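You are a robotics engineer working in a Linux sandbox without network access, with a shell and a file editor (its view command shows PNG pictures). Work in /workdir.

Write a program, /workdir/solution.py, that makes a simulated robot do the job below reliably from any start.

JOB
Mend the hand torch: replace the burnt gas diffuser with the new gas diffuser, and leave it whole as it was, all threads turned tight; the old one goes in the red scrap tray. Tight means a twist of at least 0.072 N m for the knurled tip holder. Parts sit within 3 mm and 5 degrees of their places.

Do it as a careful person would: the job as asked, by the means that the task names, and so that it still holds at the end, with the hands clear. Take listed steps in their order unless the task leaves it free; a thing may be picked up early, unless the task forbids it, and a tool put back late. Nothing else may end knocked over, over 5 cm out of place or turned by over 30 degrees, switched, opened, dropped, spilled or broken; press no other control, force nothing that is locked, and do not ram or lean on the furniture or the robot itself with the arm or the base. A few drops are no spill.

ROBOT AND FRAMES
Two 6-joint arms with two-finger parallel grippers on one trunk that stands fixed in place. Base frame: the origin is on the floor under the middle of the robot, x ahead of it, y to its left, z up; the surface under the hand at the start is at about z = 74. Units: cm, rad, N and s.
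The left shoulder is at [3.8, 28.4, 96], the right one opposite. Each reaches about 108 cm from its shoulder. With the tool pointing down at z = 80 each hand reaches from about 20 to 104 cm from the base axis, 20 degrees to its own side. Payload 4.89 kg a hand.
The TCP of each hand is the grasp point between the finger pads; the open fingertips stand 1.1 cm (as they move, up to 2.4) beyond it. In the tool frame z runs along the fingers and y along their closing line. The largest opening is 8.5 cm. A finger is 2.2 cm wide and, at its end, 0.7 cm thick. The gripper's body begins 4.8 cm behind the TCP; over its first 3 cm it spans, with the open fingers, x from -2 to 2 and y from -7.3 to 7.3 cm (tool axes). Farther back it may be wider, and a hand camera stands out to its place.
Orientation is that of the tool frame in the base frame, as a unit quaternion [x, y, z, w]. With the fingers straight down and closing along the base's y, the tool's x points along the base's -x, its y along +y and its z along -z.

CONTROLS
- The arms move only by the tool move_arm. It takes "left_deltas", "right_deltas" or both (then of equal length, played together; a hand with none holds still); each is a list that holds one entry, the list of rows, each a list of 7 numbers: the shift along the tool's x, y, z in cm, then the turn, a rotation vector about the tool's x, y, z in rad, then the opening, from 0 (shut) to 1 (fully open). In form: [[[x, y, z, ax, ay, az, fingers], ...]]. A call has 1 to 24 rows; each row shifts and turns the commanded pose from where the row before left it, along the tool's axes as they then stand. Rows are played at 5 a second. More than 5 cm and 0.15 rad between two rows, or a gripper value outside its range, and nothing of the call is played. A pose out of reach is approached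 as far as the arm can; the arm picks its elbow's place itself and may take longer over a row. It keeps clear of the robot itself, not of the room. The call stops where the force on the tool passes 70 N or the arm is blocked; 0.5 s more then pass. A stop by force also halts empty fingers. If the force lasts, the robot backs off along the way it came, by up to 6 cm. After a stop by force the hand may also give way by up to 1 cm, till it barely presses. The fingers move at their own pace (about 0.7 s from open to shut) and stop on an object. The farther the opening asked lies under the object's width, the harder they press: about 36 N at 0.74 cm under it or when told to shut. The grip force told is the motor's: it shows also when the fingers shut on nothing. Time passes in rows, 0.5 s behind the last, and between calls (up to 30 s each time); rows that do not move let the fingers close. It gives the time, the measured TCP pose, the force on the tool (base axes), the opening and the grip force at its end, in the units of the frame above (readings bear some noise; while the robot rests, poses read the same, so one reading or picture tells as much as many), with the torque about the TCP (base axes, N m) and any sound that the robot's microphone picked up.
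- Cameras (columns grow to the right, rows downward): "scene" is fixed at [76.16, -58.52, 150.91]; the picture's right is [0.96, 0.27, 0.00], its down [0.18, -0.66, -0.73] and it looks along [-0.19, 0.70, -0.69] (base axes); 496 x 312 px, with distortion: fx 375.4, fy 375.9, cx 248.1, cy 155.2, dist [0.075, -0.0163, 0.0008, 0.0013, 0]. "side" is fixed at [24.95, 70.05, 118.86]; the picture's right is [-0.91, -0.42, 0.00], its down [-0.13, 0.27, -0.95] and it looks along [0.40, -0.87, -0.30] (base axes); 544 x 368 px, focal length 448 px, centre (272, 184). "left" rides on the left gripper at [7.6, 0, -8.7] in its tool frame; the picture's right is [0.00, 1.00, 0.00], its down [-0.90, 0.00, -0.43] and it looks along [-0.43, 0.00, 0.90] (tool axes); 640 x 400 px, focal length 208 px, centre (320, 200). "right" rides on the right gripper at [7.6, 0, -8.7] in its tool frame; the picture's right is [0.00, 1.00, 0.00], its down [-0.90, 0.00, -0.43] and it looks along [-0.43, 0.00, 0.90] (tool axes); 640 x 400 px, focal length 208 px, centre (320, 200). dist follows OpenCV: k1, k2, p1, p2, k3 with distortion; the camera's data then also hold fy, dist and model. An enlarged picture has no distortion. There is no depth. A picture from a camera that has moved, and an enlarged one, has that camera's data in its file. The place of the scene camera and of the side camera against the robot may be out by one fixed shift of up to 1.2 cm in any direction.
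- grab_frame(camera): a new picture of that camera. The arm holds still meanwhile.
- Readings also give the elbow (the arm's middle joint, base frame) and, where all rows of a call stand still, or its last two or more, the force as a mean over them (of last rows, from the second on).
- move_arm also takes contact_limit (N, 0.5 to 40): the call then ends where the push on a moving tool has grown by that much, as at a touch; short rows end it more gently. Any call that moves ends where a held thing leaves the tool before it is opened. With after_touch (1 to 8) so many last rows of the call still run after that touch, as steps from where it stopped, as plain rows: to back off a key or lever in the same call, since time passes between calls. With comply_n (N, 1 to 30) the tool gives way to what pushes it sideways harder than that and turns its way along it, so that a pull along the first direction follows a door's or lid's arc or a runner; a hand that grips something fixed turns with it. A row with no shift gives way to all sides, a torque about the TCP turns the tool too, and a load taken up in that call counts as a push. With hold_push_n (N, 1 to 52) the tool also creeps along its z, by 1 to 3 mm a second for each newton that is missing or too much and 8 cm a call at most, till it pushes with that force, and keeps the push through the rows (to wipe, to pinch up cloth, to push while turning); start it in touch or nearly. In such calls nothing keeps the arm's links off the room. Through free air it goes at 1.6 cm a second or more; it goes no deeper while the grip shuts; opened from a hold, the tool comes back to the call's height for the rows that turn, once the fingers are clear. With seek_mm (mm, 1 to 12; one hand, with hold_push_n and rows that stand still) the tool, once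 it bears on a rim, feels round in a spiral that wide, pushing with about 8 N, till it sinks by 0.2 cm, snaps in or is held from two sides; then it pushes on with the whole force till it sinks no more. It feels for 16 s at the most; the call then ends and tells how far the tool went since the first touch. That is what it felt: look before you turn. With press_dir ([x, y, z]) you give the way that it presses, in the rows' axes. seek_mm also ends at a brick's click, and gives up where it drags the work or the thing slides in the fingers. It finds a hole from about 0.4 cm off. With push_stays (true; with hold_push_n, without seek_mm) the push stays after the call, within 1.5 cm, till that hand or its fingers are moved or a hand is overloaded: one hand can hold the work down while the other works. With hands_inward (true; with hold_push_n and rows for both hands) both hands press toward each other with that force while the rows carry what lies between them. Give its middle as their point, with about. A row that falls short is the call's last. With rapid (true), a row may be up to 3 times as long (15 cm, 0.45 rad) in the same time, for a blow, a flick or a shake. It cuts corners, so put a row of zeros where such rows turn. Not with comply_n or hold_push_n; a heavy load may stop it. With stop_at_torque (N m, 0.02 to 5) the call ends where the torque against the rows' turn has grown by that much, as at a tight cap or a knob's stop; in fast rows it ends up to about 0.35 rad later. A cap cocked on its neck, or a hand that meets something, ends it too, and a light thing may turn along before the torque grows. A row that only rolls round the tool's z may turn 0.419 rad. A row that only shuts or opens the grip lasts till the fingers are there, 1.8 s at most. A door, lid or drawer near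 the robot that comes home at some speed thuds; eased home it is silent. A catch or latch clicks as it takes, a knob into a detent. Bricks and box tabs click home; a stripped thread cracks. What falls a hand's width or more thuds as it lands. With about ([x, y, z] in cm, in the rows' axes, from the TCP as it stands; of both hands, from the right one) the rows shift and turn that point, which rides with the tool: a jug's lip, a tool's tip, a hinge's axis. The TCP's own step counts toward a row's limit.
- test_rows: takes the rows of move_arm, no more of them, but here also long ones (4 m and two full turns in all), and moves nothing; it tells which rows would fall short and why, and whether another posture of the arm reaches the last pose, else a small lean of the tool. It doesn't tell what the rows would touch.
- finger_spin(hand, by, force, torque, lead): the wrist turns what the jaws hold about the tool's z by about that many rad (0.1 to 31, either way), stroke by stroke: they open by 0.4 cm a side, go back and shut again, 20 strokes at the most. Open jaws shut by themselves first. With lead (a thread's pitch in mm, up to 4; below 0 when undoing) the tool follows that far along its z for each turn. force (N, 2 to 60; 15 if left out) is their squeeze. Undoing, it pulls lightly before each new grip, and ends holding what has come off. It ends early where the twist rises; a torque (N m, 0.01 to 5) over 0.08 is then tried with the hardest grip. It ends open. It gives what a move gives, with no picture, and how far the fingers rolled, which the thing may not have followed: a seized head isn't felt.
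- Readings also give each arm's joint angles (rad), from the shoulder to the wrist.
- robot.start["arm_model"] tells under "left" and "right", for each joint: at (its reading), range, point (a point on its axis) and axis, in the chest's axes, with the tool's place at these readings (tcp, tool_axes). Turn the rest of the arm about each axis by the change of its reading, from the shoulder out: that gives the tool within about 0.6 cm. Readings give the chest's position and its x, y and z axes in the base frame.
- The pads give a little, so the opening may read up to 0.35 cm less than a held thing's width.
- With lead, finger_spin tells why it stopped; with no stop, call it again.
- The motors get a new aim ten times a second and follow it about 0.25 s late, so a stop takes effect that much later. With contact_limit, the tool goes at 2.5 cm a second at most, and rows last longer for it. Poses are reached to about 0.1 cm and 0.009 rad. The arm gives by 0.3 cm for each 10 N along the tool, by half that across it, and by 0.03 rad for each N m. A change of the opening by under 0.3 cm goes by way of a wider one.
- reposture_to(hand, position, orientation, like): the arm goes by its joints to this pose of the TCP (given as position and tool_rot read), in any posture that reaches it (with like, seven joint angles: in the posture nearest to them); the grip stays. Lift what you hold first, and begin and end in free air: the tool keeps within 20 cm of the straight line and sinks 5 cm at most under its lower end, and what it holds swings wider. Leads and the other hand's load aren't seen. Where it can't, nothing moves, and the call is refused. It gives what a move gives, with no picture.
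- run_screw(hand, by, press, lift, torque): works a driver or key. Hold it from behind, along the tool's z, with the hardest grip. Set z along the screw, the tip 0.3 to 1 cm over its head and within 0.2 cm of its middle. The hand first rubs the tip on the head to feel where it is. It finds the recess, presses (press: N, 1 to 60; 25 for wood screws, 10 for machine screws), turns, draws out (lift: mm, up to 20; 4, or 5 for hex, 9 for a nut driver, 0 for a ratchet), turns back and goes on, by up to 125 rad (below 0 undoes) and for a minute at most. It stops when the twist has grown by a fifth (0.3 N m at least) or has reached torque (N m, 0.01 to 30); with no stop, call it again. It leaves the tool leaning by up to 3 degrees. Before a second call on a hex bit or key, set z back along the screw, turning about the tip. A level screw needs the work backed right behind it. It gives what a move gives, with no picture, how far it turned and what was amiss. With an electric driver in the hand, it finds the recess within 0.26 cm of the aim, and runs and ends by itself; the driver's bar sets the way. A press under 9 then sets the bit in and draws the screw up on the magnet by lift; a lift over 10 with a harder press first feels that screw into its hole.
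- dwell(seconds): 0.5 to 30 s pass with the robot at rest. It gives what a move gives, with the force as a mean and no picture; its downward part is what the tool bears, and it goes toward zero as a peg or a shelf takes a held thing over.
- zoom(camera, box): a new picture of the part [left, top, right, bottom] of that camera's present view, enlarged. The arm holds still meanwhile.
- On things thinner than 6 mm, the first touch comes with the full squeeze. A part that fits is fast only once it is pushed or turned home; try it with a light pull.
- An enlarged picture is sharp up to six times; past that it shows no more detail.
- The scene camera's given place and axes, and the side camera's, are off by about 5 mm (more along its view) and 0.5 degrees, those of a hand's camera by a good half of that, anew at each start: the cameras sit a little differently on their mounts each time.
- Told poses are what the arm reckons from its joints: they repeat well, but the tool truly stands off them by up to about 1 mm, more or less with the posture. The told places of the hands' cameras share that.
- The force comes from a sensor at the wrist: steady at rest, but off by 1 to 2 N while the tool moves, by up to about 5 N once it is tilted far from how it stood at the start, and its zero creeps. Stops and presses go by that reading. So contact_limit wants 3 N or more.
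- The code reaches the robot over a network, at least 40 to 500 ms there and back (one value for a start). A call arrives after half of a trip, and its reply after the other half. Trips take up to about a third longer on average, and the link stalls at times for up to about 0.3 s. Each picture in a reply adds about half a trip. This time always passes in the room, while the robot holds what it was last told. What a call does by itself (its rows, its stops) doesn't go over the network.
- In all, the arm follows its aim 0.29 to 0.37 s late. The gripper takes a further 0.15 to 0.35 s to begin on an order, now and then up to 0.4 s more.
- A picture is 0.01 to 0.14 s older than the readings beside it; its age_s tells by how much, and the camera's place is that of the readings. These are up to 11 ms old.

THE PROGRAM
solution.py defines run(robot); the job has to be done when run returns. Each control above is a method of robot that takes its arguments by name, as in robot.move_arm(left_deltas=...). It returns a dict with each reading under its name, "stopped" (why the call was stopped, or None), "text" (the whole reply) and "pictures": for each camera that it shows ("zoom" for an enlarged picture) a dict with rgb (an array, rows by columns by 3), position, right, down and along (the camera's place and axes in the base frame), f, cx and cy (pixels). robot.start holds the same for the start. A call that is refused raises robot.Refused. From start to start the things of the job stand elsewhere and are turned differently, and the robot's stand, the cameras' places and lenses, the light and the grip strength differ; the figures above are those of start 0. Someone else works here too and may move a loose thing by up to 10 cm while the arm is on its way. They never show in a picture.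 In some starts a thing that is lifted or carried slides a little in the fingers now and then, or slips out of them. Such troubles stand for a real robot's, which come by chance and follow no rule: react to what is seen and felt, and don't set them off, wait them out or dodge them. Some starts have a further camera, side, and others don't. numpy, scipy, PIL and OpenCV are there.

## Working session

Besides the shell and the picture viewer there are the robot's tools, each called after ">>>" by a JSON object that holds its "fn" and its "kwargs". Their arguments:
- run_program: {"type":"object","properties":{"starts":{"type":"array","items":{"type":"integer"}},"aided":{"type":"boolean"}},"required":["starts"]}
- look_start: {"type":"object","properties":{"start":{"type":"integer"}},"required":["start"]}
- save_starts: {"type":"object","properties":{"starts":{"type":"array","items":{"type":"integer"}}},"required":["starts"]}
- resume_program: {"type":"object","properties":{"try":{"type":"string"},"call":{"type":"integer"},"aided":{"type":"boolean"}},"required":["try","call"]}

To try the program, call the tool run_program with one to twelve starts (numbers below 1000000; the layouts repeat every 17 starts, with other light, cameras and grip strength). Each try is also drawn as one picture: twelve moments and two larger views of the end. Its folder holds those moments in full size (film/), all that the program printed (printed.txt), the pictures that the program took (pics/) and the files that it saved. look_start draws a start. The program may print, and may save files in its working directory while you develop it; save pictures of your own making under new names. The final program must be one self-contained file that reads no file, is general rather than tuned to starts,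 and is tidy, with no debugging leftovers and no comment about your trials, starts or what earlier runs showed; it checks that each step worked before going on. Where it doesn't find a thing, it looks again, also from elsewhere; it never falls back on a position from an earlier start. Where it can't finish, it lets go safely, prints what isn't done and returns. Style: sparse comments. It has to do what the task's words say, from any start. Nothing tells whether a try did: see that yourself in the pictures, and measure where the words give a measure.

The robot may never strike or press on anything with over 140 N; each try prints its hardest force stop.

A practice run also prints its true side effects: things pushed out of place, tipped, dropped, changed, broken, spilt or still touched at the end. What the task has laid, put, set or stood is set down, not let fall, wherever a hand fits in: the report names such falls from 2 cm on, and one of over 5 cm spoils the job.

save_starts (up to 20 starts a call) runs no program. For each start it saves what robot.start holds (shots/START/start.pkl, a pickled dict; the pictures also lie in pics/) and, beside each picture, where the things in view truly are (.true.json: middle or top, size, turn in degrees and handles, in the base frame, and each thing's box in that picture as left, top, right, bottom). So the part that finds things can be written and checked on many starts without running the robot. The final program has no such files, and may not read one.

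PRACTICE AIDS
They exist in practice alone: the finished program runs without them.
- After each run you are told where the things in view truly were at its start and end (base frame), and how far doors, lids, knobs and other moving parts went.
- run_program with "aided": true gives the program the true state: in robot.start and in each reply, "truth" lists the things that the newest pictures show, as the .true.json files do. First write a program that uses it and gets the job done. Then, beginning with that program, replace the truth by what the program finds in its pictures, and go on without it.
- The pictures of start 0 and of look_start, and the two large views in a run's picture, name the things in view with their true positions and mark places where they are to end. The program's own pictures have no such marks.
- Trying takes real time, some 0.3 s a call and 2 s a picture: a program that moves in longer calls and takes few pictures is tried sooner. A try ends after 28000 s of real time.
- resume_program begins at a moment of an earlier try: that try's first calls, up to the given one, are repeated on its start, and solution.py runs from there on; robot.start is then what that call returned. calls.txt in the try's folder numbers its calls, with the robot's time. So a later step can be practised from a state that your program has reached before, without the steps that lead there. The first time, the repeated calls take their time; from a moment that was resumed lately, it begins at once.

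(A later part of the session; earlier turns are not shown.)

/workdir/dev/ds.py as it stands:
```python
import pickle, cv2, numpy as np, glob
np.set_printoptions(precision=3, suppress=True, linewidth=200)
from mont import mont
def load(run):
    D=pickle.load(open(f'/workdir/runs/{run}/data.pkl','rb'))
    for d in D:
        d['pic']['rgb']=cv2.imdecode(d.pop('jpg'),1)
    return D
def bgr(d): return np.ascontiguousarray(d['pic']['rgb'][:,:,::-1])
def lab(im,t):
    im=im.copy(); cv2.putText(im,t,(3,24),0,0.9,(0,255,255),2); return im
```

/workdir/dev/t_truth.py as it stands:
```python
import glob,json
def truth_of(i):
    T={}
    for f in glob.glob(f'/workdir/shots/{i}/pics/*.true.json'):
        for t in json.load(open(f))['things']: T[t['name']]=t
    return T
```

```bash
cd /workdir/dev; cat src/i_job.py; cat debug.py
```

```text
# ---------------------------------------------------------------- the job

TIGHTENING = (0.11, 0.11, 0.11, 0.095, 0.085)  # N m for each run of strokes; the last ones suit a weak grip


class Job:
    def __init__(self, robot):
        self.robot = robot
        self.hand, self.idle_hand = Hand(robot, "right"), Hand(robot, "left")
        self.bench = Bench(robot, self.hand)
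        self.failed = []  # the stances that have not brought the present part into the hand

    def steps(self):
        return [("find the torch", self.prepare),
                ("find the new gas diffuser", lambda: self.bench.locate(NEW, self.bench.torch(0) - [0, 10, 0])),
                ("take off the gas shroud", lambda: self.remove(SHROUD)),
                ("unscrew the tip holder", lambda: self.remove(HOLDER)),
                ("put the burnt gas diffuser in the scrap tray", self.scrap),
                ("fit the new gas diffuser", self.fit_diffuser),
                ("screw the tip holder on tight", self.fit_holder),
                ("press the gas shroud on", self.fit_shroud),
                ("check the scrap tray", self.scrap)]

    def attempt(self, step):
        for _ in range(12):
            try:
                return step()
            except (Mishap, self.robot.Refused, ValueError, IndexError, cv2.error) as trouble:
                print(f"Trouble: {trouble}.")
                self.back_off()
        raise GiveUp("a step failed too often")

    def back_off(self):
        hand = self.hand
        try:
            if not hand.part:
                hand.set_opening(min(max(hand.opening, hand.read("opening")) + 1.5, FULL_OPENING))
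            if hand.stance.position[2] < self.bench.level + MOUTH_HEIGHT + 8:
                hand.feel(-APPROACH * hand.axes[:, 2], 0.5, 15)
        except Mishap as trouble:
            print(f"Trouble: {trouble}.")

    def prepare(self):
        self.idle_hand.go([Stance(np.array([48.0, 45.0, 118.0]))], 1.0)
        self.bench.survey(View(self.robot.start["pictures"][side]) for side in ("left", "right"))

    # ------------------------------------------------------------ loose parts

    def nudge(self, stance, shift):
        hand = self.hand
        hand.set_opening(0)
        self.bench.travel(stance.moved(APPROACH * UP), 0.1)
        if hand.feel(-APPROACH * UP, 0.3, 4):
            hand.follow([hand.stance.moved(-0.25 * UP)])
        hand.feel(shift, 0.3, 15)
        hand.feel(APPROACH * UP, 0.5, 15)

    def find_grasp(self, part):
        """Locate a part and choose a grasp; one that is hemmed in is first nudged out into the open."""
        bench, nudges = self.bench, None
        for _ in range(6):
            before = bench.poses.get(part)
            pose = bench.locate(part, self.hand.stance.position)
            space, middle = bench.space(but=[part]), part.middle(pose)
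            if before is None or distance(part.middle(before), middle) > 0.5:
                self.failed, nudges = [], None
            space.solids = [solid for solid in space.solids if not solid.is_peg_in(middle)]
            grasp = plan_any_grasp(space, part, pose, self.failed)
            if grasp:
                return pose, space, grasp
            nudges = nudges or plan_nudges(space, part, pose)
            self.nudge(*next(nudges))
        raise Mishap(f"the {part.name} is hemmed in")

    def pick_up(self, part):
        hand, bench = self.hand, self.bench
        pose, space, grasp = self.find_grasp(part)
        self.failed.append(grasp.stance)
        hand.set_opening(grasp.opening)
        bench.travel(grasp.stance.moved(APPROACH * grasp.retreat), 0.05)
        view = hand.close_up(part.middle(pose), 3 + part.length)
        if in_sight(space.solids, view.eye, part.middle(pose), 1.0):
            if likeness(view, part, refine([view], part, pose)) < 0.25:
                raise Mishap(f"the {part.name} is no longer where it was")
        hand.feel(grasp.stance.position - hand.stance.position, 0.5)
        if distance(hand.stance.position, grasp.stance.position) > 0.3:
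            raise Mishap(f"the fingers touched something by the {part.name}")
        if not hand.grip(part, grasp.pose, grasp.width, grasp.up):
            raise Mishap(f"the fingers missed the {part.name}")
        del bench.poses[part]
        self.failed.clear()
        hand.follow([hand.stance.moved(APPROACH * grasp.retreat)], 1.5)

    def check_grip(self):
        """See how the held part sits in the fingers now; False if that cannot be made out."""
        hand, part = self.hand, self.hand.part
        view = hand.close_up(part.middle(hand.load), 2.5 + 0.8 * part.length)
        seen = fit_held(view, part, hand.load, hand.axes)
        if edge_support(view, part, seen) < 0.5:
            return False
        before = hand.held.axis
        hand.note_load(seen)
        hand.up = turn(np.cross(before, hand.held.axis)) @ hand.up
        return True

    def stance_over(self, point, yaw):
        """The stance in which the held part rests on a point, the right way up."""
        part, held, up = self.hand.part, self.hand.held, self.hand.up
        stance = Stance(np.zeros(3), yaw, pitch_for(up))
        middle = point + depth_below_middle(part, held.axis, up) * UP
        return stance.moved(middle - stance.axes @ part.middle(held))

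    def lower(self, point, yaw):
        """Set the held part down on a point and draw back."""
        hand, bench, part = self.hand, self.bench, self.hand.part
        bench.travel(self.stance_over(point, yaw).moved((2 + 0.35 * part.length) * UP))
        seen = self.check_grip()
        goal = self.stance_over(point, yaw)
        if seen:
            hand.go([goal.moved(1.2 * UP)], 0.1)
        touched = hand.feel((point[2] - hand.stance.position[2]) * UP, 0.25)
        if not touched or (seen and hand.stance.position[2] > goal.position[2] + 0.6):
            raise Mishap(f"the {part.name} did not come to rest where it should")
        bench.poses[part] = hand.load
        hand.release(hand.width + 1.4)
        hand.go([hand.stance.moved(APPROACH * unit(UP - hand.axes[:, 2]))])

    def set_aside(self):
        """Set the held part down on a bare place from which it can be taken up well."""
        hand, bench = self.hand, self.bench
        points = bench.free_spots(hand.stance.position)
        space, balls = bench.space(), hand_balls(hand.width + 1.4)
        yaws = sorted(np.arange(-6, 8) * 0.4, key=lambda yaw: abs(yaw) + 0.3 * abs(yaw - hand.stance.yaw))
        for point, yaw in product(points[:150], yaws):
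            stance = self.stance_over(point, yaw)
            stances = [stance, stance.moved(APPROACH * unit(UP - stance.axes[:, 2]))]
            if (space.beside.clearance(stances, balls) > 2.5
                    and space.fits(stance.moved(0.4 * UP), balls, 0)):
                pose = stance.to_base(hand.held)
                grasps = (plan_grasp(space, hand.part, pose.swung(point, by * UP)) for by in (-0.2, 0.2))
                if all(grasp and (grasp.stands or pose.axis[2] < -0.9) for grasp in grasps):
                    return self.lower(point, yaw)
        raise Mishap(f"there is no bare place for the {hand.part.name}")

    def fetch(self, part):
        """End with the part held from its top, standing it up first if need be."""
        for _ in range(5):
            self.take(part)
            if self.hand.held.axis[2] < -0.95:
                return
            self.set_aside()
        raise Mishap(f"the {part.name} could not be taken from its top")

    # ------------------------------------------------------------ at the torch

    def grip_on_torch(self, part, lifted=0.0):
        """Close the fingers where the part belongs; whether it is there."""
        hand, bench = self.hand, self.bench
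        pose = Pose(bench.torch(part.seat + lifted), UP)
        goal = Stance(pose.at(part.band.low + fingertip(part.width)))
        offset = hand.stance.position - goal.position
        if np.hypot(*offset[:2]) < 0.5 and offset[2] < 2.5:
            hand.set_opening(part.width + 1.6)
        else:
            bench.travel(Stance(bench.torch(MOUTH_HEIGHT + 5)))
            hand.set_opening(FULL_OPENING)
        hand.go([goal.at_height(hand.stance.position[2])], 0.04)
        hand.feel(goal.position - hand.stance.position, 0.5)
        if distance(hand.stance.position, goal.position) > 0.4:
            raise Mishap("the fingers touched something on the torch")
        hand.go([goal], 0.04)
        if hand.grip(part, pose, part.width):
            return True
        hand.set_opening(part.width + 1.6)
        self.rise()
        return False

    def rise(self):
        """Go straight up till the fingers and what they hold are clear of the torch."""
        hand = self.hand
        below = max(2.4, hand.held.foot[2] if hand.part else 0)
        hand.follow([hand.stance.at_height(self.bench.torch(MOUTH_HEIGHT + 2 + below)[2])], 2.0)

    def unscrew(self):
        hand = self.hand
        held = hand.held
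        for _ in range(4):
            if "come off" in hand.spin(by=-31, lead=-1.25):
                break
        if not hand.grip(HOLDER, hand.stance.to_base(held), HOLDER.width):
            raise Mishap("the tip holder is not in the fingers")
        if hand.feel(1.2 * UP, 0.15, 8):
            hand.release(HOLDER.width + 1.6)
            raise Mishap("the tip holder is still on its thread")

    def take(self, part):
        """End with the part in the hand. One that has no known place on the bench may be on the torch."""
        if self.hand.part:
            return
        if part not in self.bench.poses and self.grip_on_torch(part):
            if part is HOLDER:
                self.unscrew()
            elif self.hand.feel(1.2 * UP, 0.2, 30 if part is SHROUD else 10) and part is not SHROUD:
                self.hand.release(part.width + 1.6)
                raise Mishap(f"the {part.name} is stuck")
            self.rise()
        else:
            self.pick_up(part)

    def remove(self, part):
        if part not in self.bench.poses:
            self.take(part)
            self.set_aside()

    def find_tray(self):
        """Look at the tray from over it, till it is seen where it was thought to be."""
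        bench = self.bench
        lookouts = bench.lookouts(bench.places.get("tray", bench.places["cradle"]).origin)
        for _ in range(4):
            before = bench.places.get("tray")
            if before:
                bench.travel(Stance(before.to_base([0, 0, 20]) - [4, 0, 0]))
            if before and bench.place_furniture([self.hand.picture()], ["tray"]):
                if distance(before.origin, bench.places["tray"].origin) < 1.5:
                    return
            else:
                bench.travel(lookouts.pop(0))
                bench.place_furniture([self.hand.picture()], ["tray"])
        raise Mishap("the scrap tray was not found")

    def scrap(self):
        hand, bench = self.hand, self.bench
        if BURNT not in bench.poses or not self.in_tray():
            self.take(BURNT)
            self.find_tray()
            space, balls = bench.space(), hand_balls(hand.width + 1.4)
            point = bench.places["tray"].to_base([0, 0, 0.4])
            stances = filter(space.reaches, (self.stance_over(point + UP, yaw) for yaw in np.arange(-6, 8) * 0.4))
            best = max(stances, key=lambda stance: min(space.clearance([stance], balls), 1.0) - 0.1 * abs(stance.yaw))
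            self.lower(point, best.yaw)
            if not self.in_tray():
                raise Mishap("the burnt gas diffuser is not in the tray")

    def in_tray(self):
        self.find_tray()
        pose = self.bench.locate(BURNT, self.bench.places["tray"].origin)
        return self.bench.covers("tray", BURNT.middle(pose), -5.2, 5.2, 3.7)

    def slide_on(self, part, entry, depth):
        """Bring a part over the torch and lower it till its foot is near the height depth."""
        hand, bench = self.hand, self.bench
        self.fetch(part)
        hand.up = hand.held.axis
        hover = 1 + 0.4 * part.length
        bench.travel(self.stance_over(bench.torch(MOUTH_HEIGHT + 1 + hover), 0))
        hand.go([self.stance_over(bench.torch(entry + hover), 0)])
        self.check_grip()
        hand.go([self.stance_over(bench.torch(entry + 0.6), 0)], 0.03)

        def left_to_go():
            return hand.load.foot[2] - bench.torch(depth)[2]

        hand.feel(-(left_to_go() + 0.2) * UP, 0.25)
        for seeks in range(4):
            if left_to_go() > 0.25:
                self.check_grip()
            if left_to_go() < 0.25 or "heard: snap" in hand.reply["text"]:
                return
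            if seeks < 3:
                hand.play([hand.row()] * 2, hold_push_n=10, seek_mm=4, press_dir=list(-UP @ hand.axes))
        self.rise()
        self.set_aside()
        raise Mishap(f"the {part.name} did not go on")

    def fit_diffuser(self):
        self.slide_on(NEW, STUD_TOP, NEW.seat)
        self.let_go(NEW)

    def fit_holder(self):
        hand = self.hand
        self.slide_on(HOLDER, STUD_TOP, HOLDER.seat + 0.5)
        hand.release(HOLDER.width + 1.6)
        if not self.grip_on_torch(HOLDER, 0.5):
            raise Mishap("the tip holder fell off the stud")
        tight = any("torque" in hand.spin(by=31, lead=1.25, torque=torque) for torque in TIGHTENING)
        self.let_go(HOLDER)
        if not tight:
            raise Mishap("the tip holder did not come tight")

    def fit_shroud(self):
        self.slide_on(SHROUD, HOLDER.seat + HOLDER.length, SHROUD.seat + 0.4)
        self.hand.play([self.hand.row()] * 5, hold_push_n=20)
        self.let_go(SHROUD)

    def let_go(self, part):
        self.hand.release(part.width + 1.6)
        self.rise()
        if not self.is_seated(part):
            raise Mishap(f"the {part.name} does not sit in its place")

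    def is_seated(self, part):
        """Whether a part is seen from two sides to sit in its place on the torch."""
        bench, views = self.bench, []
        seated = Pose(bench.torch(part.seat), UP)
        self.hand.set_opening(FULL_OPENING)
        for side in (-5, 5):
            bench.travel(Stance(bench.torch(MOUTH_HEIGHT + 4.5) + [-3, side, 0]))
            views.append(self.hand.close_up(part.middle(seated), 2.5 + 0.8 * part.length))
        fits = [fit_edges(views, part, Pose(seated.at(rise), UP), np.diag([0.03, 0.03, 0.3]), [], (0.15, 0.08, 0.06))
                for rise in (0, 0.3, 0.6)]
        support, pose = highest((np.mean([edge_support(view, part, fit) for view in views]), fit) for fit in fits)
        return support > 0.45 and abs(pose.foot[2] - seated.foot[2]) < 0.2

    def leave(self):
        hand = self.hand
        try:
            with suppress(GiveUp):
                self.attempt(lambda: hand.part and self.set_aside())
            if hand.part:
                hand.feel((self.bench.level - hand.stance.position[2]) * UP, 0.5)
                hand.release(hand.width + 1.4)
                hand.feel(APPROACH * UP, 0.5, 15)
            self.bench.travel(Stance(np.array([48.0, -22.0, 112.0])))
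        except (Mishap, self.robot.Refused) as trouble:
            print(f"The hand could not be drawn clear: {trouble}.")


def run(robot):
    job = Job(robot)
    steps = job.steps()
    try:
        while steps:
            job.attempt(steps[0][1])
            steps.pop(0)
        print("The torch is mended.")
    except GiveUp as reason:
        print(f"Stopped, as {reason}. Not done: {'; '.join(name for name, _ in steps)}.")
    job.leave()


# ======== development instrumentation ========
import time as _time, pickle as _pickle
np.set_printoptions(precision=2, suppress=True, linewidth=220)
_S = dict(t=0., n=0, truth={}, pics=0)
_NAMES = {SHROUD: 'gas shroud', HOLDER: 'knurled tip holder', BURNT: 'burnt gas diffuser', NEW: 'new gas diffuser'}
import builtins as _b
def _log(*a):
    with open('log.txt', 'a') as f: _b.print(f"[{_S['t']:.0f} #{_S['n']}]", *a, file=f)
def print(*a): _b.print(f"[{_S['t']:.0f}]", *a); _log(*a)
class _Spy:
    def __init__(s, r): s._r = r; s.start = r.start; s.Refused = r.Refused
    def __getattr__(s, k):
        f = getattr(s._r, k)
        def g(**kw):
            r = f(**kw); _S['n'] += 1; _S['t'] = r.get('time_s', _S['t'])
            for t in r.get('truth', []) or []: _S['truth'][t['name']] = t
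            heard = [l for l in r['text'].split('\n') if l.startswith('heard')]
            opts = {a: b for a, b in kw.items() if 'deltas' not in a and a != 'press_dir'}
            if k not in ('zoom', 'grab_frame') and (r['stopped'] or heard or k != 'move_arm' or 'hold_push_n' in kw or _S.get('verbose')):
                extra = {a: r[a] for a in r if not a.startswith(('left', 'right', 'chest', 'stopped in')) and a not in ('text', 'stopped', 'pictures', 'truth', 'time_s', 'heard')}
                _log('    ', k, opts, 'p', np.array(r['right_position']), 'F', np.array(r['right_ft_force']), 'M', np.array(r['right_moment']), 'o', r['right_opening'], (r['stopped'] or '').replace('the force on the tool changed by as much as was asked', 'touch').split('; the commanded')[0][-90:], heard, extra)
            return r
        return g
def _save(name, view, part=None, pose=None):
    im = np.ascontiguousarray(np.clip(view.rgb, 0, 255).astype(np.uint8)[:, :, ::-1])
    if pose is not None:
        for p in view.outline(part, pose)[1]:
            if abs(p).max() < 5000: cv2.circle(im, tuple(np.round(p * 16).astype(int)), 18, (255, 0, 255), -1, cv2.LINE_AA, 4)
    cv2.imwrite(f"d{_S['n']:03d}_{name}.jpg", im, [1, 85])
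def _wrap(owner, name, after=None, before=None):
    f = owner[name] if isinstance(owner, dict) else getattr(owner, name)
    def g(*a, **k):
        if before: before(*a, **k)
        r = f(*a, **k)
        if after: after(r, *a, **k)
        return r
    if isinstance(owner, dict): owner[name] = g
    else: setattr(owner, name, g)
_G = globals()
def _tr(part):
    t = _S['truth'].get(_NAMES[part]); return (np.array(t['centre']), t['tilt']) if t else ''
_wrap(Bench, 'look', lambda r, b: _log('  look', {n: (*p.origin[:2].round(1).tolist(), round(np.degrees(p.yaw))) for n, p in b.places.items()}))
_wrap(_G, 'solve_mount', lambda r, s, g: _log('mount', len(s), r[0], r[1][:3], r[1][3:] * 1000, round(r[2], 3)))
_wrap(_G, 'identify', lambda r, v, part, spot, *a: (_log('  identify', part.name, spot, round(r[0][0], 2), part.middle(r[0][1]), r[0][1].axis), _save('id', v, part, r[0][1])))
_wrap(_G, 'triangulate', lambda r, v, part, *a: (_log(' triangulate', part.name, round(r[0], 2), part.middle(r[1]), r[1].axis, 'truth', _tr(part)), _save('tri', v[1], part, r[1])))
_wrap(_G, 'fit_held', lambda r, v, part, pose, ax: (_log(' held', part.name, round(edge_support(v, part, r), 2), 'prior', round(edge_support(v, part, pose), 2), 'truth', _tr(part), 'seen', part.middle(r), 'shift', (part.middle(r) - part.middle(pose)) @ ax, 'axis', r.axis @ ax, 'was', pose.axis @ ax), _save('held', v, part, r)))
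_wrap(_G, 'find_place', lambda r, v, pat, l: len(v) > 1 and _log('  place', [n for n, f in Bench.FURNITURE.items() if f[0] is pat][0], r[0].origin, round(np.degrees(r[0].yaw)), round(r[1], 2)))
_wrap(Hand, 'grip', lambda r, h, part, pose, w, *a: _log(' grip', part.name, r, h.read('opening'), h.read('grasp_force'), 'at', h.stance.position, round(h.stance.yaw, 2), round(h.stance.pitch, 2), 'held', h.held.foot if r else ''))
_wrap(Hand, 'release', before=lambda h, o: _log(' release', h.part and (h.part.name, h.load.foot, h.load.axis), 'F', h.read('ft_force')))
_wrap(Bench, 'locate', lambda r, b, part, near: _log('located', part.name, part.middle(r), r.axis))
def _conf(r, views, part, start, shifts, swings, *a):
    if len(swings) == 0 and len(views) == 2: _log('  confirm', part.name, r.foot, [round(edge_support(v, part, r), 2) for v in views]); _save('conf', views[0], part, r)
_wrap(_G, 'fit_edges', _conf)
_wrap(Job, 'lower', before=lambda j, p, y: _log(' lower at', p, round(y, 2)))
_wrap(Job, 'attempt', before=lambda j, s: _log('STEP', s.__name__))
_run = run
def run(robot):
    t0 = _time.process_time()
    for t in robot.start.get('truth', []) or []: _S['truth'][t['name']] = t
    _run(_Spy(robot))
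    _log('cpu', round(_time.process_time() - t0))
_wrap(Job, 'nudge', before=lambda j, s, d: _log(' NUDGE', s.position, round(s.yaw, 2), s.pitch, d))
```

```bash
cd /workdir/dev; cat src/b_view.py src/c_find.py src/d_spot.py; ls ../runs/034_start128; sed -n 60,80p ../runs/034_start128/calls.txt | cut -c1-250;  sed -n 155,172p ../runs/034_start128/calls.txt | cut -c1-250
```

```text
# ---------------------------------------------------------------- pictures

class View:
    """A picture with its camera; mount is a hand camera's offset from its told place."""

    def __init__(self, picture, mount=np.zeros(6), gain=None):
        self.f = picture["f"]
        self.centre = np.array([picture["cx"], picture["cy"]]) - 0.5
        axes = np.column_stack([picture[k] for k in ("right", "down", "along")])
        self.told = np.array(picture["position"], float), Rotation.from_matrix(axes).as_matrix()
        self.set_mount(mount)
        raw = np.asarray(picture["rgb"], np.float32)
        self.gain = self.white_balance(raw) if gain is None else gain
        self.rgb = np.minimum(raw * self.gain, 255 * self.gain.min()).astype(np.float32)
        self.tone = np.sqrt(self.rgb + 10)
        self.masks = {}

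    def set_mount(self, mount):
        position, axes = self.told
        self.eye, self.axes = position + axes @ mount[:3], axes @ turn(mount[3:])

    def white_balance(self, raw):
        """The gain that gives the bench its usual green."""
        spots = np.stack(np.meshgrid(np.arange(40, 80), np.arange(-30, 25), [BENCH_Z]), axis=-1)
        r, g, b = colours = self.sample(raw, spots).reshape(-1, 3).T
        green = (g > 1.05 * r) & (g > 0.95 * b) & (g > 30)
        return [110, 140, 120] / np.median(colours[:, green], axis=1) if green.any() else np.ones(3)

    def mask(self, colour):
        if not self.masks:
            smooth = cv2.GaussianBlur(self.rgb, (0, 0), 0.6)
            hue, sat, val = cv2.split(cv2.cvtColor(smooth / 255, cv2.COLOR_RGB2HSV))
            green = (2 * smooth[..., 1] > 1.12 * (smooth[..., 0] + smooth[..., 2])) & (hue > 90) & (hue < 180)
            self.masks = {name: mask.astype(np.float32) for name, mask in dict(
                bench=green & (val > 0.2),
                grey=(~green & (sat < 0.25)) | (val < 0.2),
                white=~green & (sat < 0.25) & (val > 0.6),
                pale=~green & (sat < 0.25) & (val > 0.28),
                red=((hue < 10) | (hue > 340)) & (sat > 0.25) & (val > 0.3),
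                orange=(hue > 10) & (hue < 28) & (sat > 0.35) & (val > 0.55),
                brass=(hue > 15) & (hue < 70) & (sat > 0.3) & (val > 0.2),
                brown=(hue > 10) & (hue < 50) & (sat > 0.25) & (val > 0.12) & (val < 0.7),
                blue=(hue > 195) & (hue < 240) & (sat > 0.3) & (val > 0.3)).items()}
        return self.masks[colour]

    def project(self, points):
        local = (points - self.eye) @ self.axes
        return self.centre + self.f * local[..., :2] / np.maximum(local[..., 2:], 1e-3)

    def on_level(self, pixels, z):
        flat = (np.asarray(pixels, float) - self.centre) / self.f
        rays = np.concatenate([flat, np.ones_like(flat[..., :1])], axis=-1) @ self.axes.T
        return self.eye + rays * (z - self.eye[2]) / np.minimum(rays[..., 2:], -1e-3)

    def sample(self, image, points):
        """The values of an image at points of the room; 0 outside the picture."""
        pixels = self.project(points).astype(np.float32)
        values = cv2.remap(image, pixels.reshape(len(pixels), -1, 2), None, cv2.INTER_LINEAR)
        return values.reshape(pixels.shape[:-1] + image.shape[2:])

    def px_per_cm(self, point):
        return self.f / max((point - self.eye) @ self.axes[:, 2], 1.0)

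    def shows(self, pixels, margin=2):
        size = np.array(self.rgb.shape[1::-1])
        return ((pixels > margin) & (pixels < size - 1 - margin)).all(axis=-1)

    def outline(self, part, pose):
        """The part's edge points, their pixels and the normals there."""
        frame = frame_along(pose.axis)
        local, tangents = part.outline((self.eye - pose.foot) @ frame)
        points = pose.foot + local @ frame.T
        pixels = self.project(points)
        along = unit(self.project(points + 0.01 * tangents @ frame.T) - pixels)
        return points, pixels, along[:, ::-1] * [1, -1]

    def edge_offsets(self, pixels, normals, reach):
        """The distance along each normal to the best edge nearby, and that edge's contrast."""
        span = int(np.ceil(reach)) + 3
        steps = np.arange(-span, span + 1.0)
        across = normals[:, ::-1] * [1, -1]
        grid = (pixels[:, None, None] + steps[:, None, None] * normals[:, None, None]
                + np.arange(-2.0, 3)[:, None] * across[:, None, None]).astype(np.float32)
        lines = cv2.remap(self.tone, grid.reshape(len(pixels), -1, 2), None, cv2.INTER_LINEAR,
                          borderMode=cv2.BORDER_REPLICATE).reshape(*grid.shape[:3], 3).mean(axis=2)
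        slope = np.linalg.norm(2 * (lines[:, 3:-1] - lines[:, 1:-3]) + lines[:, 4:] - lines[:, :-4], axis=-1) / 6
        steps, mid = steps[3:-3], slope[:, 1:-1]
        peaks = (mid >= slope[:, :-2]) & (mid >= slope[:, 2:])
        best = np.argmax(peaks * mid / (mid + 1.0) * np.exp(-(steps / reach) ** 2), axis=1)
        rows = np.arange(len(pixels))
        before, peak, after = (slope[rows, best + k] for k in range(3))
        fine = 0.5 * (before - after) / np.minimum(before - 2 * peak + after, -1e-6)
        return steps[best] + np.clip(fine, -0.5, 0.5), peak * peaks[rows, best]


def find_edges(view, part, pose, reach_cm):
    """The part's edge points with the pixels found for them, normals, weights and pixels per cm."""
    points, pixels, normals = view.outline(part, pose)
    scale = view.px_per_cm(part.middle(pose))
    offsets, contrast = view.edge_offsets(pixels, normals, max(reach_cm * scale, 2.0))
    weights = view.shows(pixels) * contrast ** 2 / (contrast ** 2 + 0.25 ** 2)
    return points, pixels + offsets[:, None] * normals, normals, weights, scale


def edge_hits(view, part, pose):
    """The part's edge points, and how well each lies on an edge of the picture."""
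    points, pixels, normals, weights, scale = find_edges(view, part, pose, 0.08)
    miss = ((view.project(points) - pixels) * normals).sum(axis=1) / max(0.05 * scale, 1.2)
    return points, weights * np.exp(-miss ** 2)


def edge_support(view, part, pose):
    return edge_hits(view, part, pose)[1].mean()


def fit_edges(views, part, start, shifts, swings, reaches=(0.3, 0.2, 0.12, 0.08, 0.06)):
    """Fit a pose to the edges. It may move by multiples of the vectors in shifts and swings."""
    shifts, swings = np.reshape(shifts, (-1, 3)), np.reshape(swings, (-1, 3))

    def model(x):
        axis = turn(x[len(shifts):] @ swings) @ start.axis
        return Pose(part.middle(start) + x[:len(shifts)] @ shifts - part.length / 2 * axis, axis)

    def residuals(x):
        moved = model(x)
        swing = turn(np.cross(pose.axis, moved.axis))
        misses = []
        for view, (points, pixels, normals, weights, scale) in zip(views, found):
            shown = view.project(moved.foot + (points - pose.foot) @ swing.T)
            miss = ((shown - pixels) * normals).sum(axis=1) / scale / (reach / 3)
            misses.append(np.sqrt(weights * np.log1p(miss ** 2)) * np.sign(miss))
        return np.concatenate(misses + [x])

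    best = np.zeros(len(shifts) + len(swings))
    for reach in reaches:
        pose = model(best)
        found = [find_edges(view, part, pose, reach) for view in views]
        best = least_squares(residuals, best, max_nfev=8).x
    return model(best)


# ---------------------------------------------------------------- finding the furniture

def oblong(u0, u1, w0, w1, h, count=6):
    """Points along the sides of an oblong at the height h; the side at u1 comes last."""
    corners = np.array([[u1, w1, h], [u0, w1, h], [u0, w0, h], [u1, w0, h], [u1, w1, h]])
    return np.vstack([np.linspace(a, b, count, endpoint=False) for a, b in zip(corners, corners[1:])])


def on_leaflet(points):
    """Fold flat points up onto the leaflet's sloping face."""
    return np.outer(points[:, 0], LEAFLET_FACE) + points * [0, 1, 0]


LEAFLET_FACE = unit(np.array([13.2, 0, 26.5]))

# Each pattern lists (colour, weight, points); the points' first axis is the thing's heading.
CRADLE = [("white", 1, oblong(-3.5, 18.5, -3.5, 3.5, 0.6, 8)), ("bench", 1, oblong(-4.6, 19.6, -4.6, 4.6, 0.3, 8)),
          ("orange", 1, oblong(4.4, 5.6, -1.5, 1.5, 9.5, 2)), ("orange", 1, oblong(14.4, 15.6, -2.5, 2.5, 7.4, 2)),
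          ("red", 1, oblong(10, 13, -1.3, 1.3, 6.5, 2))]
TRAY = [("red", 1, oblong(-4, 4, -2.5, 2.5, 0.5, 3)), ("red", 1, oblong(-5.7, 5.7, -4.2, 4.2, 2.5)),
        ("red", -1, oblong(-6.6, 6.6, -5.1, 5.1, 2.5)), ("bench", 0.5, oblong(-7.5, 7.5, -6, 6, 0, 3))]
PEG_PLATE = [("blue", 1, oblong(-8.6, 8.6, -2.1, 2.1, 0.8)), ("blue", 0.5, oblong(-7.5, 4, -1, 1, 0.8, 4)),
             ("blue", -1, oblong(-9.5, 9.5, -3, 3, 0.8)), ("blue", -0.2, circle(0.7, 2.8, 8) + [6, 0, 0])]
LEAFLET = [("white", 2, on_leaflet(oblong(0.6, 14, -20.4, 20.4, 0, 12))),
           ("white", -1, on_leaflet(oblong(-0.8, 14, -21.8, 21.8, 0, 12)[:36])),
           ("bench", 0.5, np.linspace([-1.2, -20, 0], [-1.2, 20, 0], 12))]


@dataclass
class Place:
    """Where a thing stands on the bench."""
    origin: np.ndarray
    yaw: float

    def to_base(self, points):
        return self.origin + np.asarray(points, float) @ turn(self.yaw * UP).T


def level_grid(z, step):
    x, y = np.meshgrid(np.arange(*ROOM[:, 0], step), np.arange(*ROOM[:, 1], step))
    return np.stack([x, y, z + 0 * x], axis=-1)


def bench_corners(views, level):
    """The lowest and the highest (x, y) of the bench top."""
    green = np.max([view.sample(view.mask("bench"), level_grid(level, 1.0)) for view in views], axis=0) > 0.5
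    green = cv2.morphologyEx(green.astype(np.uint8), cv2.MORPH_OPEN, np.ones((5, 5), np.uint8))
    patches = cv2.findContours(green, cv2.RETR_EXTERNAL, cv2.CHAIN_APPROX_SIMPLE)[0]
    if not patches:
        raise Mishap("the bench was not seen")
    rim = max(patches, key=cv2.contourArea)[:, 0]
    return ROOM[0] + [rim.min(axis=0), rim.max(axis=0)]


def pattern_scores(views, pattern, places, level, blur_cm):
    """How well each (x, y, yaw) of places fits the pictures, up to 1."""
    scores = np.zeros(len(places))
    for view, (colour, weight, points) in product(views, pattern):
        mask = cv2.GaussianBlur(view.mask(colour), (0, 0), blur_cm * view.f / (view.eye[2] - level))
        u, w, h = points.T
        for k in range(0, len(places), 10000):
            x, y, yaw = places[k:k + 10000].T[:, :, None]
            cos, sin = np.cos(yaw), np.sin(yaw)
            spots = np.stack([x + u * cos - w * sin, y + u * sin + w * cos, level + h + 0 * x], axis=-1)
            scores[k:k + 10000] += weight * view.sample(mask, spots).mean(axis=1)
    return scores / len(views) / sum(max(weight, 0) for _, weight, _ in pattern)


def find_place(views, pattern, level):
    """The place on the bench that fits a pattern best, and its score."""
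    places = np.array(list(product(np.arange(26, 104, 2.0), np.arange(-50, 50, 2.0), np.radians(range(0, 360, 10)))))
    steps = np.array(list(product((-1, 0, 1), repeat=3))) * [1, 1, 0.08]
    for step, keep in ((1.0, 150), (0.6, 80), (0.4, 40), (0.25, 20), (0.15, 5), (0.1, 1)):
        scores = pattern_scores(views, pattern, places, level, step)
        best = places[np.argsort(-scores)[:keep]]
        places = np.unique((best[:, None] + step * steps).reshape(-1, 3).round(4), axis=0)
    return Place(np.array([*best[0, :2], level]), best[0, 2]), float(scores.max())


# ---------------------------------------------------------------- finding the parts

def mouth_rim(view, guess):
    """Pixels on the rim of the shroud's dark mouth, or None."""
    grey = cv2.GaussianBlur(view.rgb.mean(axis=2), (0, 0), 1.2)
    scale = view.px_per_cm(guess)
    best_error, rim = 0.04, None
    for level in np.geomspace(25, 130, 14):
        for contour in cv2.findContours((grey < level).astype(np.uint8), cv2.RETR_LIST, cv2.CHAIN_APPROX_NONE)[0]:
            pixels = contour[:, 0].astype(float)
            if not 3 * scale < len(pixels) < 12 * scale:
                continue
            flat = view.on_level(pixels, guess[2])[:, :2]
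            centre = cv2.fitEllipse(flat.astype(np.float32))[0]
            radii = distance(flat, centre)
            error = radii.std() + 0.1 * abs(radii.mean() - MOUTH_RADIUS)
            dark_inside = cv2.contourArea(contour, oriented=True) < 0
            if error < best_error and dark_inside and distance(centre, guess[:2]) < 3:
                best_error, rim = error, pixels
    if rim is None:
        return None
    normals = unit(np.roll(rim, 5, axis=0) - np.roll(rim, -5, axis=0))[:, ::-1] * [1, -1]
    pick = np.linspace(0, len(rim) - 1, 40).astype(int)
    return rim[pick] + view.edge_offsets(rim[pick], normals[pick], 3.0)[0][:, None] * normals[pick]


def solve_mount(sights, guess):
    """The mouth's place and the camera's mount from (view, rim) pairs, and the misfit that is left."""
    def misses(x):
        found = []
        for view, rim in sights:
            view.set_mount(x[4:])
            found.append(distance(view.on_level(rim, x[2])[:, :2], x[:2]) - x[3])
        return np.concatenate(found)

    spread = np.array([0.3, 0.3, 0.3, 0.005, 0.005, 0.005])
    start = np.concatenate([guess, [MOUTH_RADIUS], np.zeros(6)])
    x = least_squares(lambda x: np.concatenate([misses(x) / 0.06, x[4:] / spread]), start,
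                      loss="soft_l1", x_scale=np.concatenate([np.full(4, 0.3), spread])).x
    return x[:3], x[4:], float(np.sqrt(np.mean(misses(x) ** 2)))


def blobs(view, mask, z, size):
    """The points of a level where a patch of a mask, about size cm long, stands out, and how clearly."""
    grid = level_grid(z, 0.25)
    flat = view.sample(mask, grid)
    score = cv2.GaussianBlur(flat, (0, 0), 2.5) - cv2.GaussianBlur(flat, (0, 0), 5 * size)
    peaks = (score > 0.12) & (score == cv2.dilate(score, np.ones((15, 15), np.uint8)))
    return grid[peaks], score[peaks]


def likely_points(view, part, level, solids):
    """Where a picture may show a part beside the known solids, likeliest first."""
    unknown = np.ones(view.rgb.shape[:2], np.float32)
    for solid in solids:
        cv2.fillConvexPoly(unknown, cv2.convexHull(view.project(solid.corners).round().astype(np.int32)), 0)
    points, scores = blobs(view, unknown * view.mask(part.colour), level + 1.2, part.length)
    if part is SHROUD:  # standing, it mirrors the bench but for its mouth
        mouths, clear = blobs(view, unknown * view.mask("grey"), level + part.length, 2.0)
        points, scores = np.vstack([points, mouths]), np.concatenate([scores, clear])
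    return points[np.argsort(-scores)]


def resting_poses(part, spot):
    """The ways in which a part may stand or lie on a spot."""
    poses = [Pose(spot, UP)]
    if part is SHROUD:
        poses.append(Pose(spot + part.length * UP, -UP))
    count, slopes = {SHROUD: (60, [0, -0.25, 0.25]), HOLDER: (36, [0, -0.2, -0.55, 0.35])}.get(part, (24, [0]))
    for angle, slope in product(np.arange(count) * 2 * np.pi / count, slopes):
        axis = unit(heading(angle) + slope * UP)
        rise = max(part.radius, part.radius_at(part.length) - part.length * axis[2])
        poses.append(Pose(spot + rise * UP - part.length / 2 * axis * [1, 1, 0], axis))
    return poses


def match_outline(view, part, poses, reach_cm, keep):
    """Slide each trial pose over the picture; the best ones, moved on their level."""
    scale = view.px_per_cm(part.middle(poses[0]))
    shrink = min(1.0, 16 / scale)
    small = cv2.resize(view.tone, None, fx=shrink, fy=shrink, interpolation=cv2.INTER_AREA)
    sharp = cv2.GaussianBlur(small, (0, 0), 0.7) - cv2.GaussianBlur(small, (0, 0), 1.4)
    gy, gx = np.gradient(sharp, axis=(0, 1))
    xx, yy, xy = (cv2.GaussianBlur(g.sum(axis=2), (0, 0), 0.8) for g in (gx * gx, gy * gy, gx * gy))
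    slide = int(reach_cm * scale * shrink) + 1
    grain = np.pad((xx - yy + 2j * xy) / (xx + yy + 0.005), 2 * slide)
    windows = np.lib.stride_tricks.sliding_window_view(grain, (2 * slide + 1, 2 * slide + 1))
    found = []
    for pose in poses:
        _, pixels, normals = view.outline(part, pose)
        cells = np.round((pixels + 0.5) * shrink - 0.5).astype(int) + slide
        inside = ((cells >= 0) & (cells < windows.shape[1::-1])).all(axis=1)
        phase = (normals[inside, 0] - 1j * normals[inside, 1]) ** 2
        score = np.tensordot(phase, windows[cells[inside, 1], cells[inside, 0]], 1).real / len(cells)
        row, column = np.unravel_index(np.argmax(score), score.shape)
        middle = part.middle(pose)
        moved = view.on_level(view.project(middle) + (np.array([column, row]) - slide) / shrink, middle[2])
        found.append((score[row, column], pose.moved(moved - middle)))
    return [pose for _, pose in ranked(found)[:keep]]


def refine(views, part, pose):
    lean = 0.01 if abs(pose.axis[2]) > 0.995 else 0.12
    shifts = np.diag([0.5, 0.5, 0.5 if len(views) > 1 else 0.05])
    return fit_edges(views, part, pose, shifts, lean * frame_along(pose.axis).T[:2])


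def ring_on(view, pose, h, radius):
    """Points round a part's axis, and which of them face the camera."""
    out = circle(1, count=60) @ frame_along(pose.axis).T
    points = pose.at(h) + radius * out
    return points, (out * unit(view.eye - points)).sum(axis=1) > 0.15


def likeness(view, part, pose):
    """How much the picture looks like the part in this pose; 0 if the colours are wrong."""
    points, hits = edge_hits(view, part, pose)
    heights = (points - pose.foot) @ pose.axis / part.length
    if part in (NEW, SHROUD) and abs(pose.axis[2]) > 0.9:
        (end, inner), (_, outer) = part.profile[:-3:-1] if pose.axis[2] > 0 else part.profile[:2]
        bore, face = (view.sample(view.rgb, ring_on(view, pose, end, r)[0][None]).mean()
                      for r in (0.65 * inner, (inner + outer) / 2))
        if bore > 0.8 * face:
            return 0.0
        if part is SHROUD:
            return 0.9 * hits[np.abs(heights - end / part.length) < 0.005].mean()
    body = np.vstack([ring_on(view, pose, h, 0.7 * part.radius_at(h))[0] for h in np.linspace(0.2, part.length, 8)])
    if view.sample(view.mask(part.colour), body[None]).mean() < 0.3:
        return 0.0
    left = (points - pose.foot) @ np.cross(pose.axis, view.eye - pose.foot) > 0
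    sides = (heights < 0.15, heights > 0.85, left, ~left)
    return (2 * hits.mean() + min(hits[side].mean() for side in sides if side.sum() > 4)) / 3


def identify(view, part, spot, reach_cm=2.0):
    """(likeness, pose) for the ways in which a part may rest near a spot, best first."""
    poses = [refine([view], part, pose) for pose in match_outline(view, part, resting_poses(part, spot), reach_cm, 5)]
    return ranked((likeness(view, part, pose), pose) for pose in poses)


def triangulate(views, part, matches):
    """(likeness, pose) that fits two views best, from the matches that were found in the first."""
    poses, fits = [pose for _, pose in matches[:3]], []
    for pose in poses + [Pose(poses[0].at(part.length), -poses[0].axis)] * (part is SHROUD):
        ray = views[0].eye - part.middle(pose)
        slid = [pose.moved(ray * rise / ray[2]) for rise in np.arange(-0.9, 2.0, 0.15)]
        fit = refine(views, part, max(slid, key=lambda trial: edge_support(views[1], part, trial)))
        fits.append((np.mean([likeness(view, part, fit) for view in views]), fit))
    return highest(fits)


def right_way_up(views, part, pose):
    """A diffuser's gas holes lie nearer to its top than to its foot."""
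    darkness = np.zeros(2)
    for view, (index, h) in product(views, enumerate((0.8, 1.2))):
        points, facing = ring_on(view, pose, h, part.radius)
        if facing.sum() > 8:
            grey = view.sample(view.rgb, points[facing][None])[0].mean(axis=1)
            darkness[index] += np.mean(1 - grey / np.maximum(grey_closing(grey, 7), 1))
    return Pose(pose.at(part.length), -pose.axis) if darkness[0] > 1.5 * darkness[1] + 0.01 else pose


def fit_held(view, part, pose, tool_axes):
    """The pose of a part between the fingers; it counts as slid or swung only if that fits clearly better."""
    x, y, _ = tool_axes.T
    slid = [pose.moved(-drop * UP) for drop in np.arange(-0.4 * part.length, 0.3 + 0.5 * part.length, 0.25)]
    swung = [trial.swung(trial.at(part.band.middle), k * 0.08 * y) for trial, k in product(slid, range(-5, 6))]
    fits = [(0.12, fit_edges([view], part, pose, [0.1 * x, 0.05 * y], [], (0.15, 0.1, 0.06)))]
    for bonus, swing, trials in ((0, 0.005, slid), (-0.08, 0.05, match_outline(view, part, swung, 0.1, 8))):
        fits += [(bonus, fit_edges([view], part, trial, [0.05 * x, 0.1 * y, 0.3 * UP], [swing * y, 0.02 * x]))
                 for trial in trials]
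    return highest((bonus + edge_support(view, part, fit), fit) for bonus, fit in fits)[1]
calls.txt
d027_id.jpg
d029_id.jpg
d031_tri.jpg
d047_held.jpg
d072_held.jpg
d095_held.jpg
d103_id.jpg
d105_tri.jpg
d107_id.jpg
d109_tri.jpg
d118_id.jpg
d121_id.jpg
d123_id.jpg
d125_tri.jpg
d134_held.jpg
d146_conf.jpg
d148_id.jpg
d150_tri.jpg
d169_held.jpg
d194_conf.jpg
d196_id.jpg
d198_tri.jpg
d208_held.jpg
d222_conf.jpg
d226_id.jpg
d228_tri.jpg
film
film.png
log.txt
pics
printed.txt
solution.py
60 109.5 s move_arm
61 110.5 s move_arm
62 112.7 s move_arm
63 179.3 s finger_spin
64 239.1 s finger_spin
65 240.0 s move_arm
66 242.5 s move_arm
67 244.0 s move_arm
68 244.0 s grab_frame
69 250.3 s move_arm
70 250.4 s grab_frame
71 258.1 s move_arm
72 258.1 s zoom
73 260.8 s move_arm
74 262.8 s move_arm
75 264.1 s move_arm
76 265.4 s move_arm
77 267.1 s move_arm
78 270.4 s move_arm
79 271.8 s move_arm
80 275.1 s move_arm
155 393.6 s move_arm
156 393.7 s zoom
157 396.9 s move_arm
158 398.4 s move_arm
159 400.3 s move_arm
160 403.8 s move_arm
161 407.3 s move_arm
162 408.8 s move_arm
163 410.4 s move_arm
164 411.9 s move_arm
165 413.4 s move_arm
166 415.1 s move_arm
167 418.1 s move_arm
168 419.4 s move_arm
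169 419.4 s zoom
170 422.4 s move_arm
171 423.4 s move_arm
172 424.6 s move_arm
```

```bash
cd /workdir/dev; cat lib.py | head -60; cat t_plan2.py | head -50; cat build.sh; ls ../runs/034_start128/pics | head -20
```

```text
import glob, os
for _f in sorted(glob.glob(os.path.join(os.path.dirname(os.path.abspath(__file__)),'src','*.py'))):
    exec(compile(open(_f).read(), _f, 'exec'), globals())
def draw(v,part,pose,im=None,col=(255,0,255)):
    im=np.ascontiguousarray(np.clip(v.rgb,0,255).astype(np.uint8)[:,:,::-1]) if im is None else im
    for p in v.outline(part,pose)[1]:
        if abs(p).max()<5000: cv2.circle(im,tuple(np.round(p*16).astype(int)),20,col,-1,cv2.LINE_AA,4)
    return im
PARTS={'gas shroud':SHROUD,'knurled tip holder':HOLDER,'burnt gas diffuser':BURNT,'new gas diffuser':NEW}
from ds import *
from lib import *
from t_truth import truth_of
import time,sys
def world(i):
    s=pickle.load(open(f'/workdir/shots/{i}/start.pkl','rb')); T=truth_of(i)
    V=[View(s['pictures'][c]) for c in ('left','right')]
    S=np.array(T['gas shroud']['centre'])*[1,1,0]+[0,0,74]
    L=find_place(V,LEAFLET,74.)[0]
    top=Place(74*UP,0)
    sol=[block(top,0,200,-200,200,-10,0),block(top,0,200,-200,-59,0,200)]+cradle_solids(Place(S,np.pi/2))+tray_solids(Place(np.array(T['red scrap tray']['top'])-.4*UP,np.pi/2))+peg_plate_solids(Place(S+[-10.6,-9,0],np.pi/2))+leaflet_solids(L)
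    return Space(sol,np.array([6,-42,96.])),S,T
if __name__=='__main__':
    sp,S,T=world(3)
    for part in (HOLDER,NEW,SHROUD):
      for xy in ((60,-34),):
        for a in np.arange(0,6.28,0.4):
            ax=heading(a); m=np.array([*xy,74+part.radius]); pose=Pose(m-part.length/2*ax,ax)
            t0=time.time(); g=plan_grasp(sp,part,pose)
            if g:
                h=g.stance.to_tool(pose)
                print(part.name,round(a,1),'yaw',round(g.stance.yaw,2),'pitch',g.stance.pitch,'w',g.width,'stands',g.stands,'set pitch',round(pitch_for(g.up),2),'foot',h.foot,round(g.score,2),round(time.time()-t0,1))
            else: print(part.name,a,None)
#!/bin/bash
# build.sh [extra files]: the program, with optional development files after it
cd /workdir/dev; cat src/*.py "$@" > ../solution.py; python3 -m py_compile ../solution.py && wc -l ../solution.py
000_left.json
000_left.png
000_right.json
000_right.png
000_scene.json
000_scene.png
000_side.json
000_side.png
004_right.json
004_right.png
006_right.json
006_right.png
008_right.json
008_right.png
011_zoom.json
011_zoom.png
013_zoom.json
013_zoom.png
015_zoom.json
015_zoom.png
```

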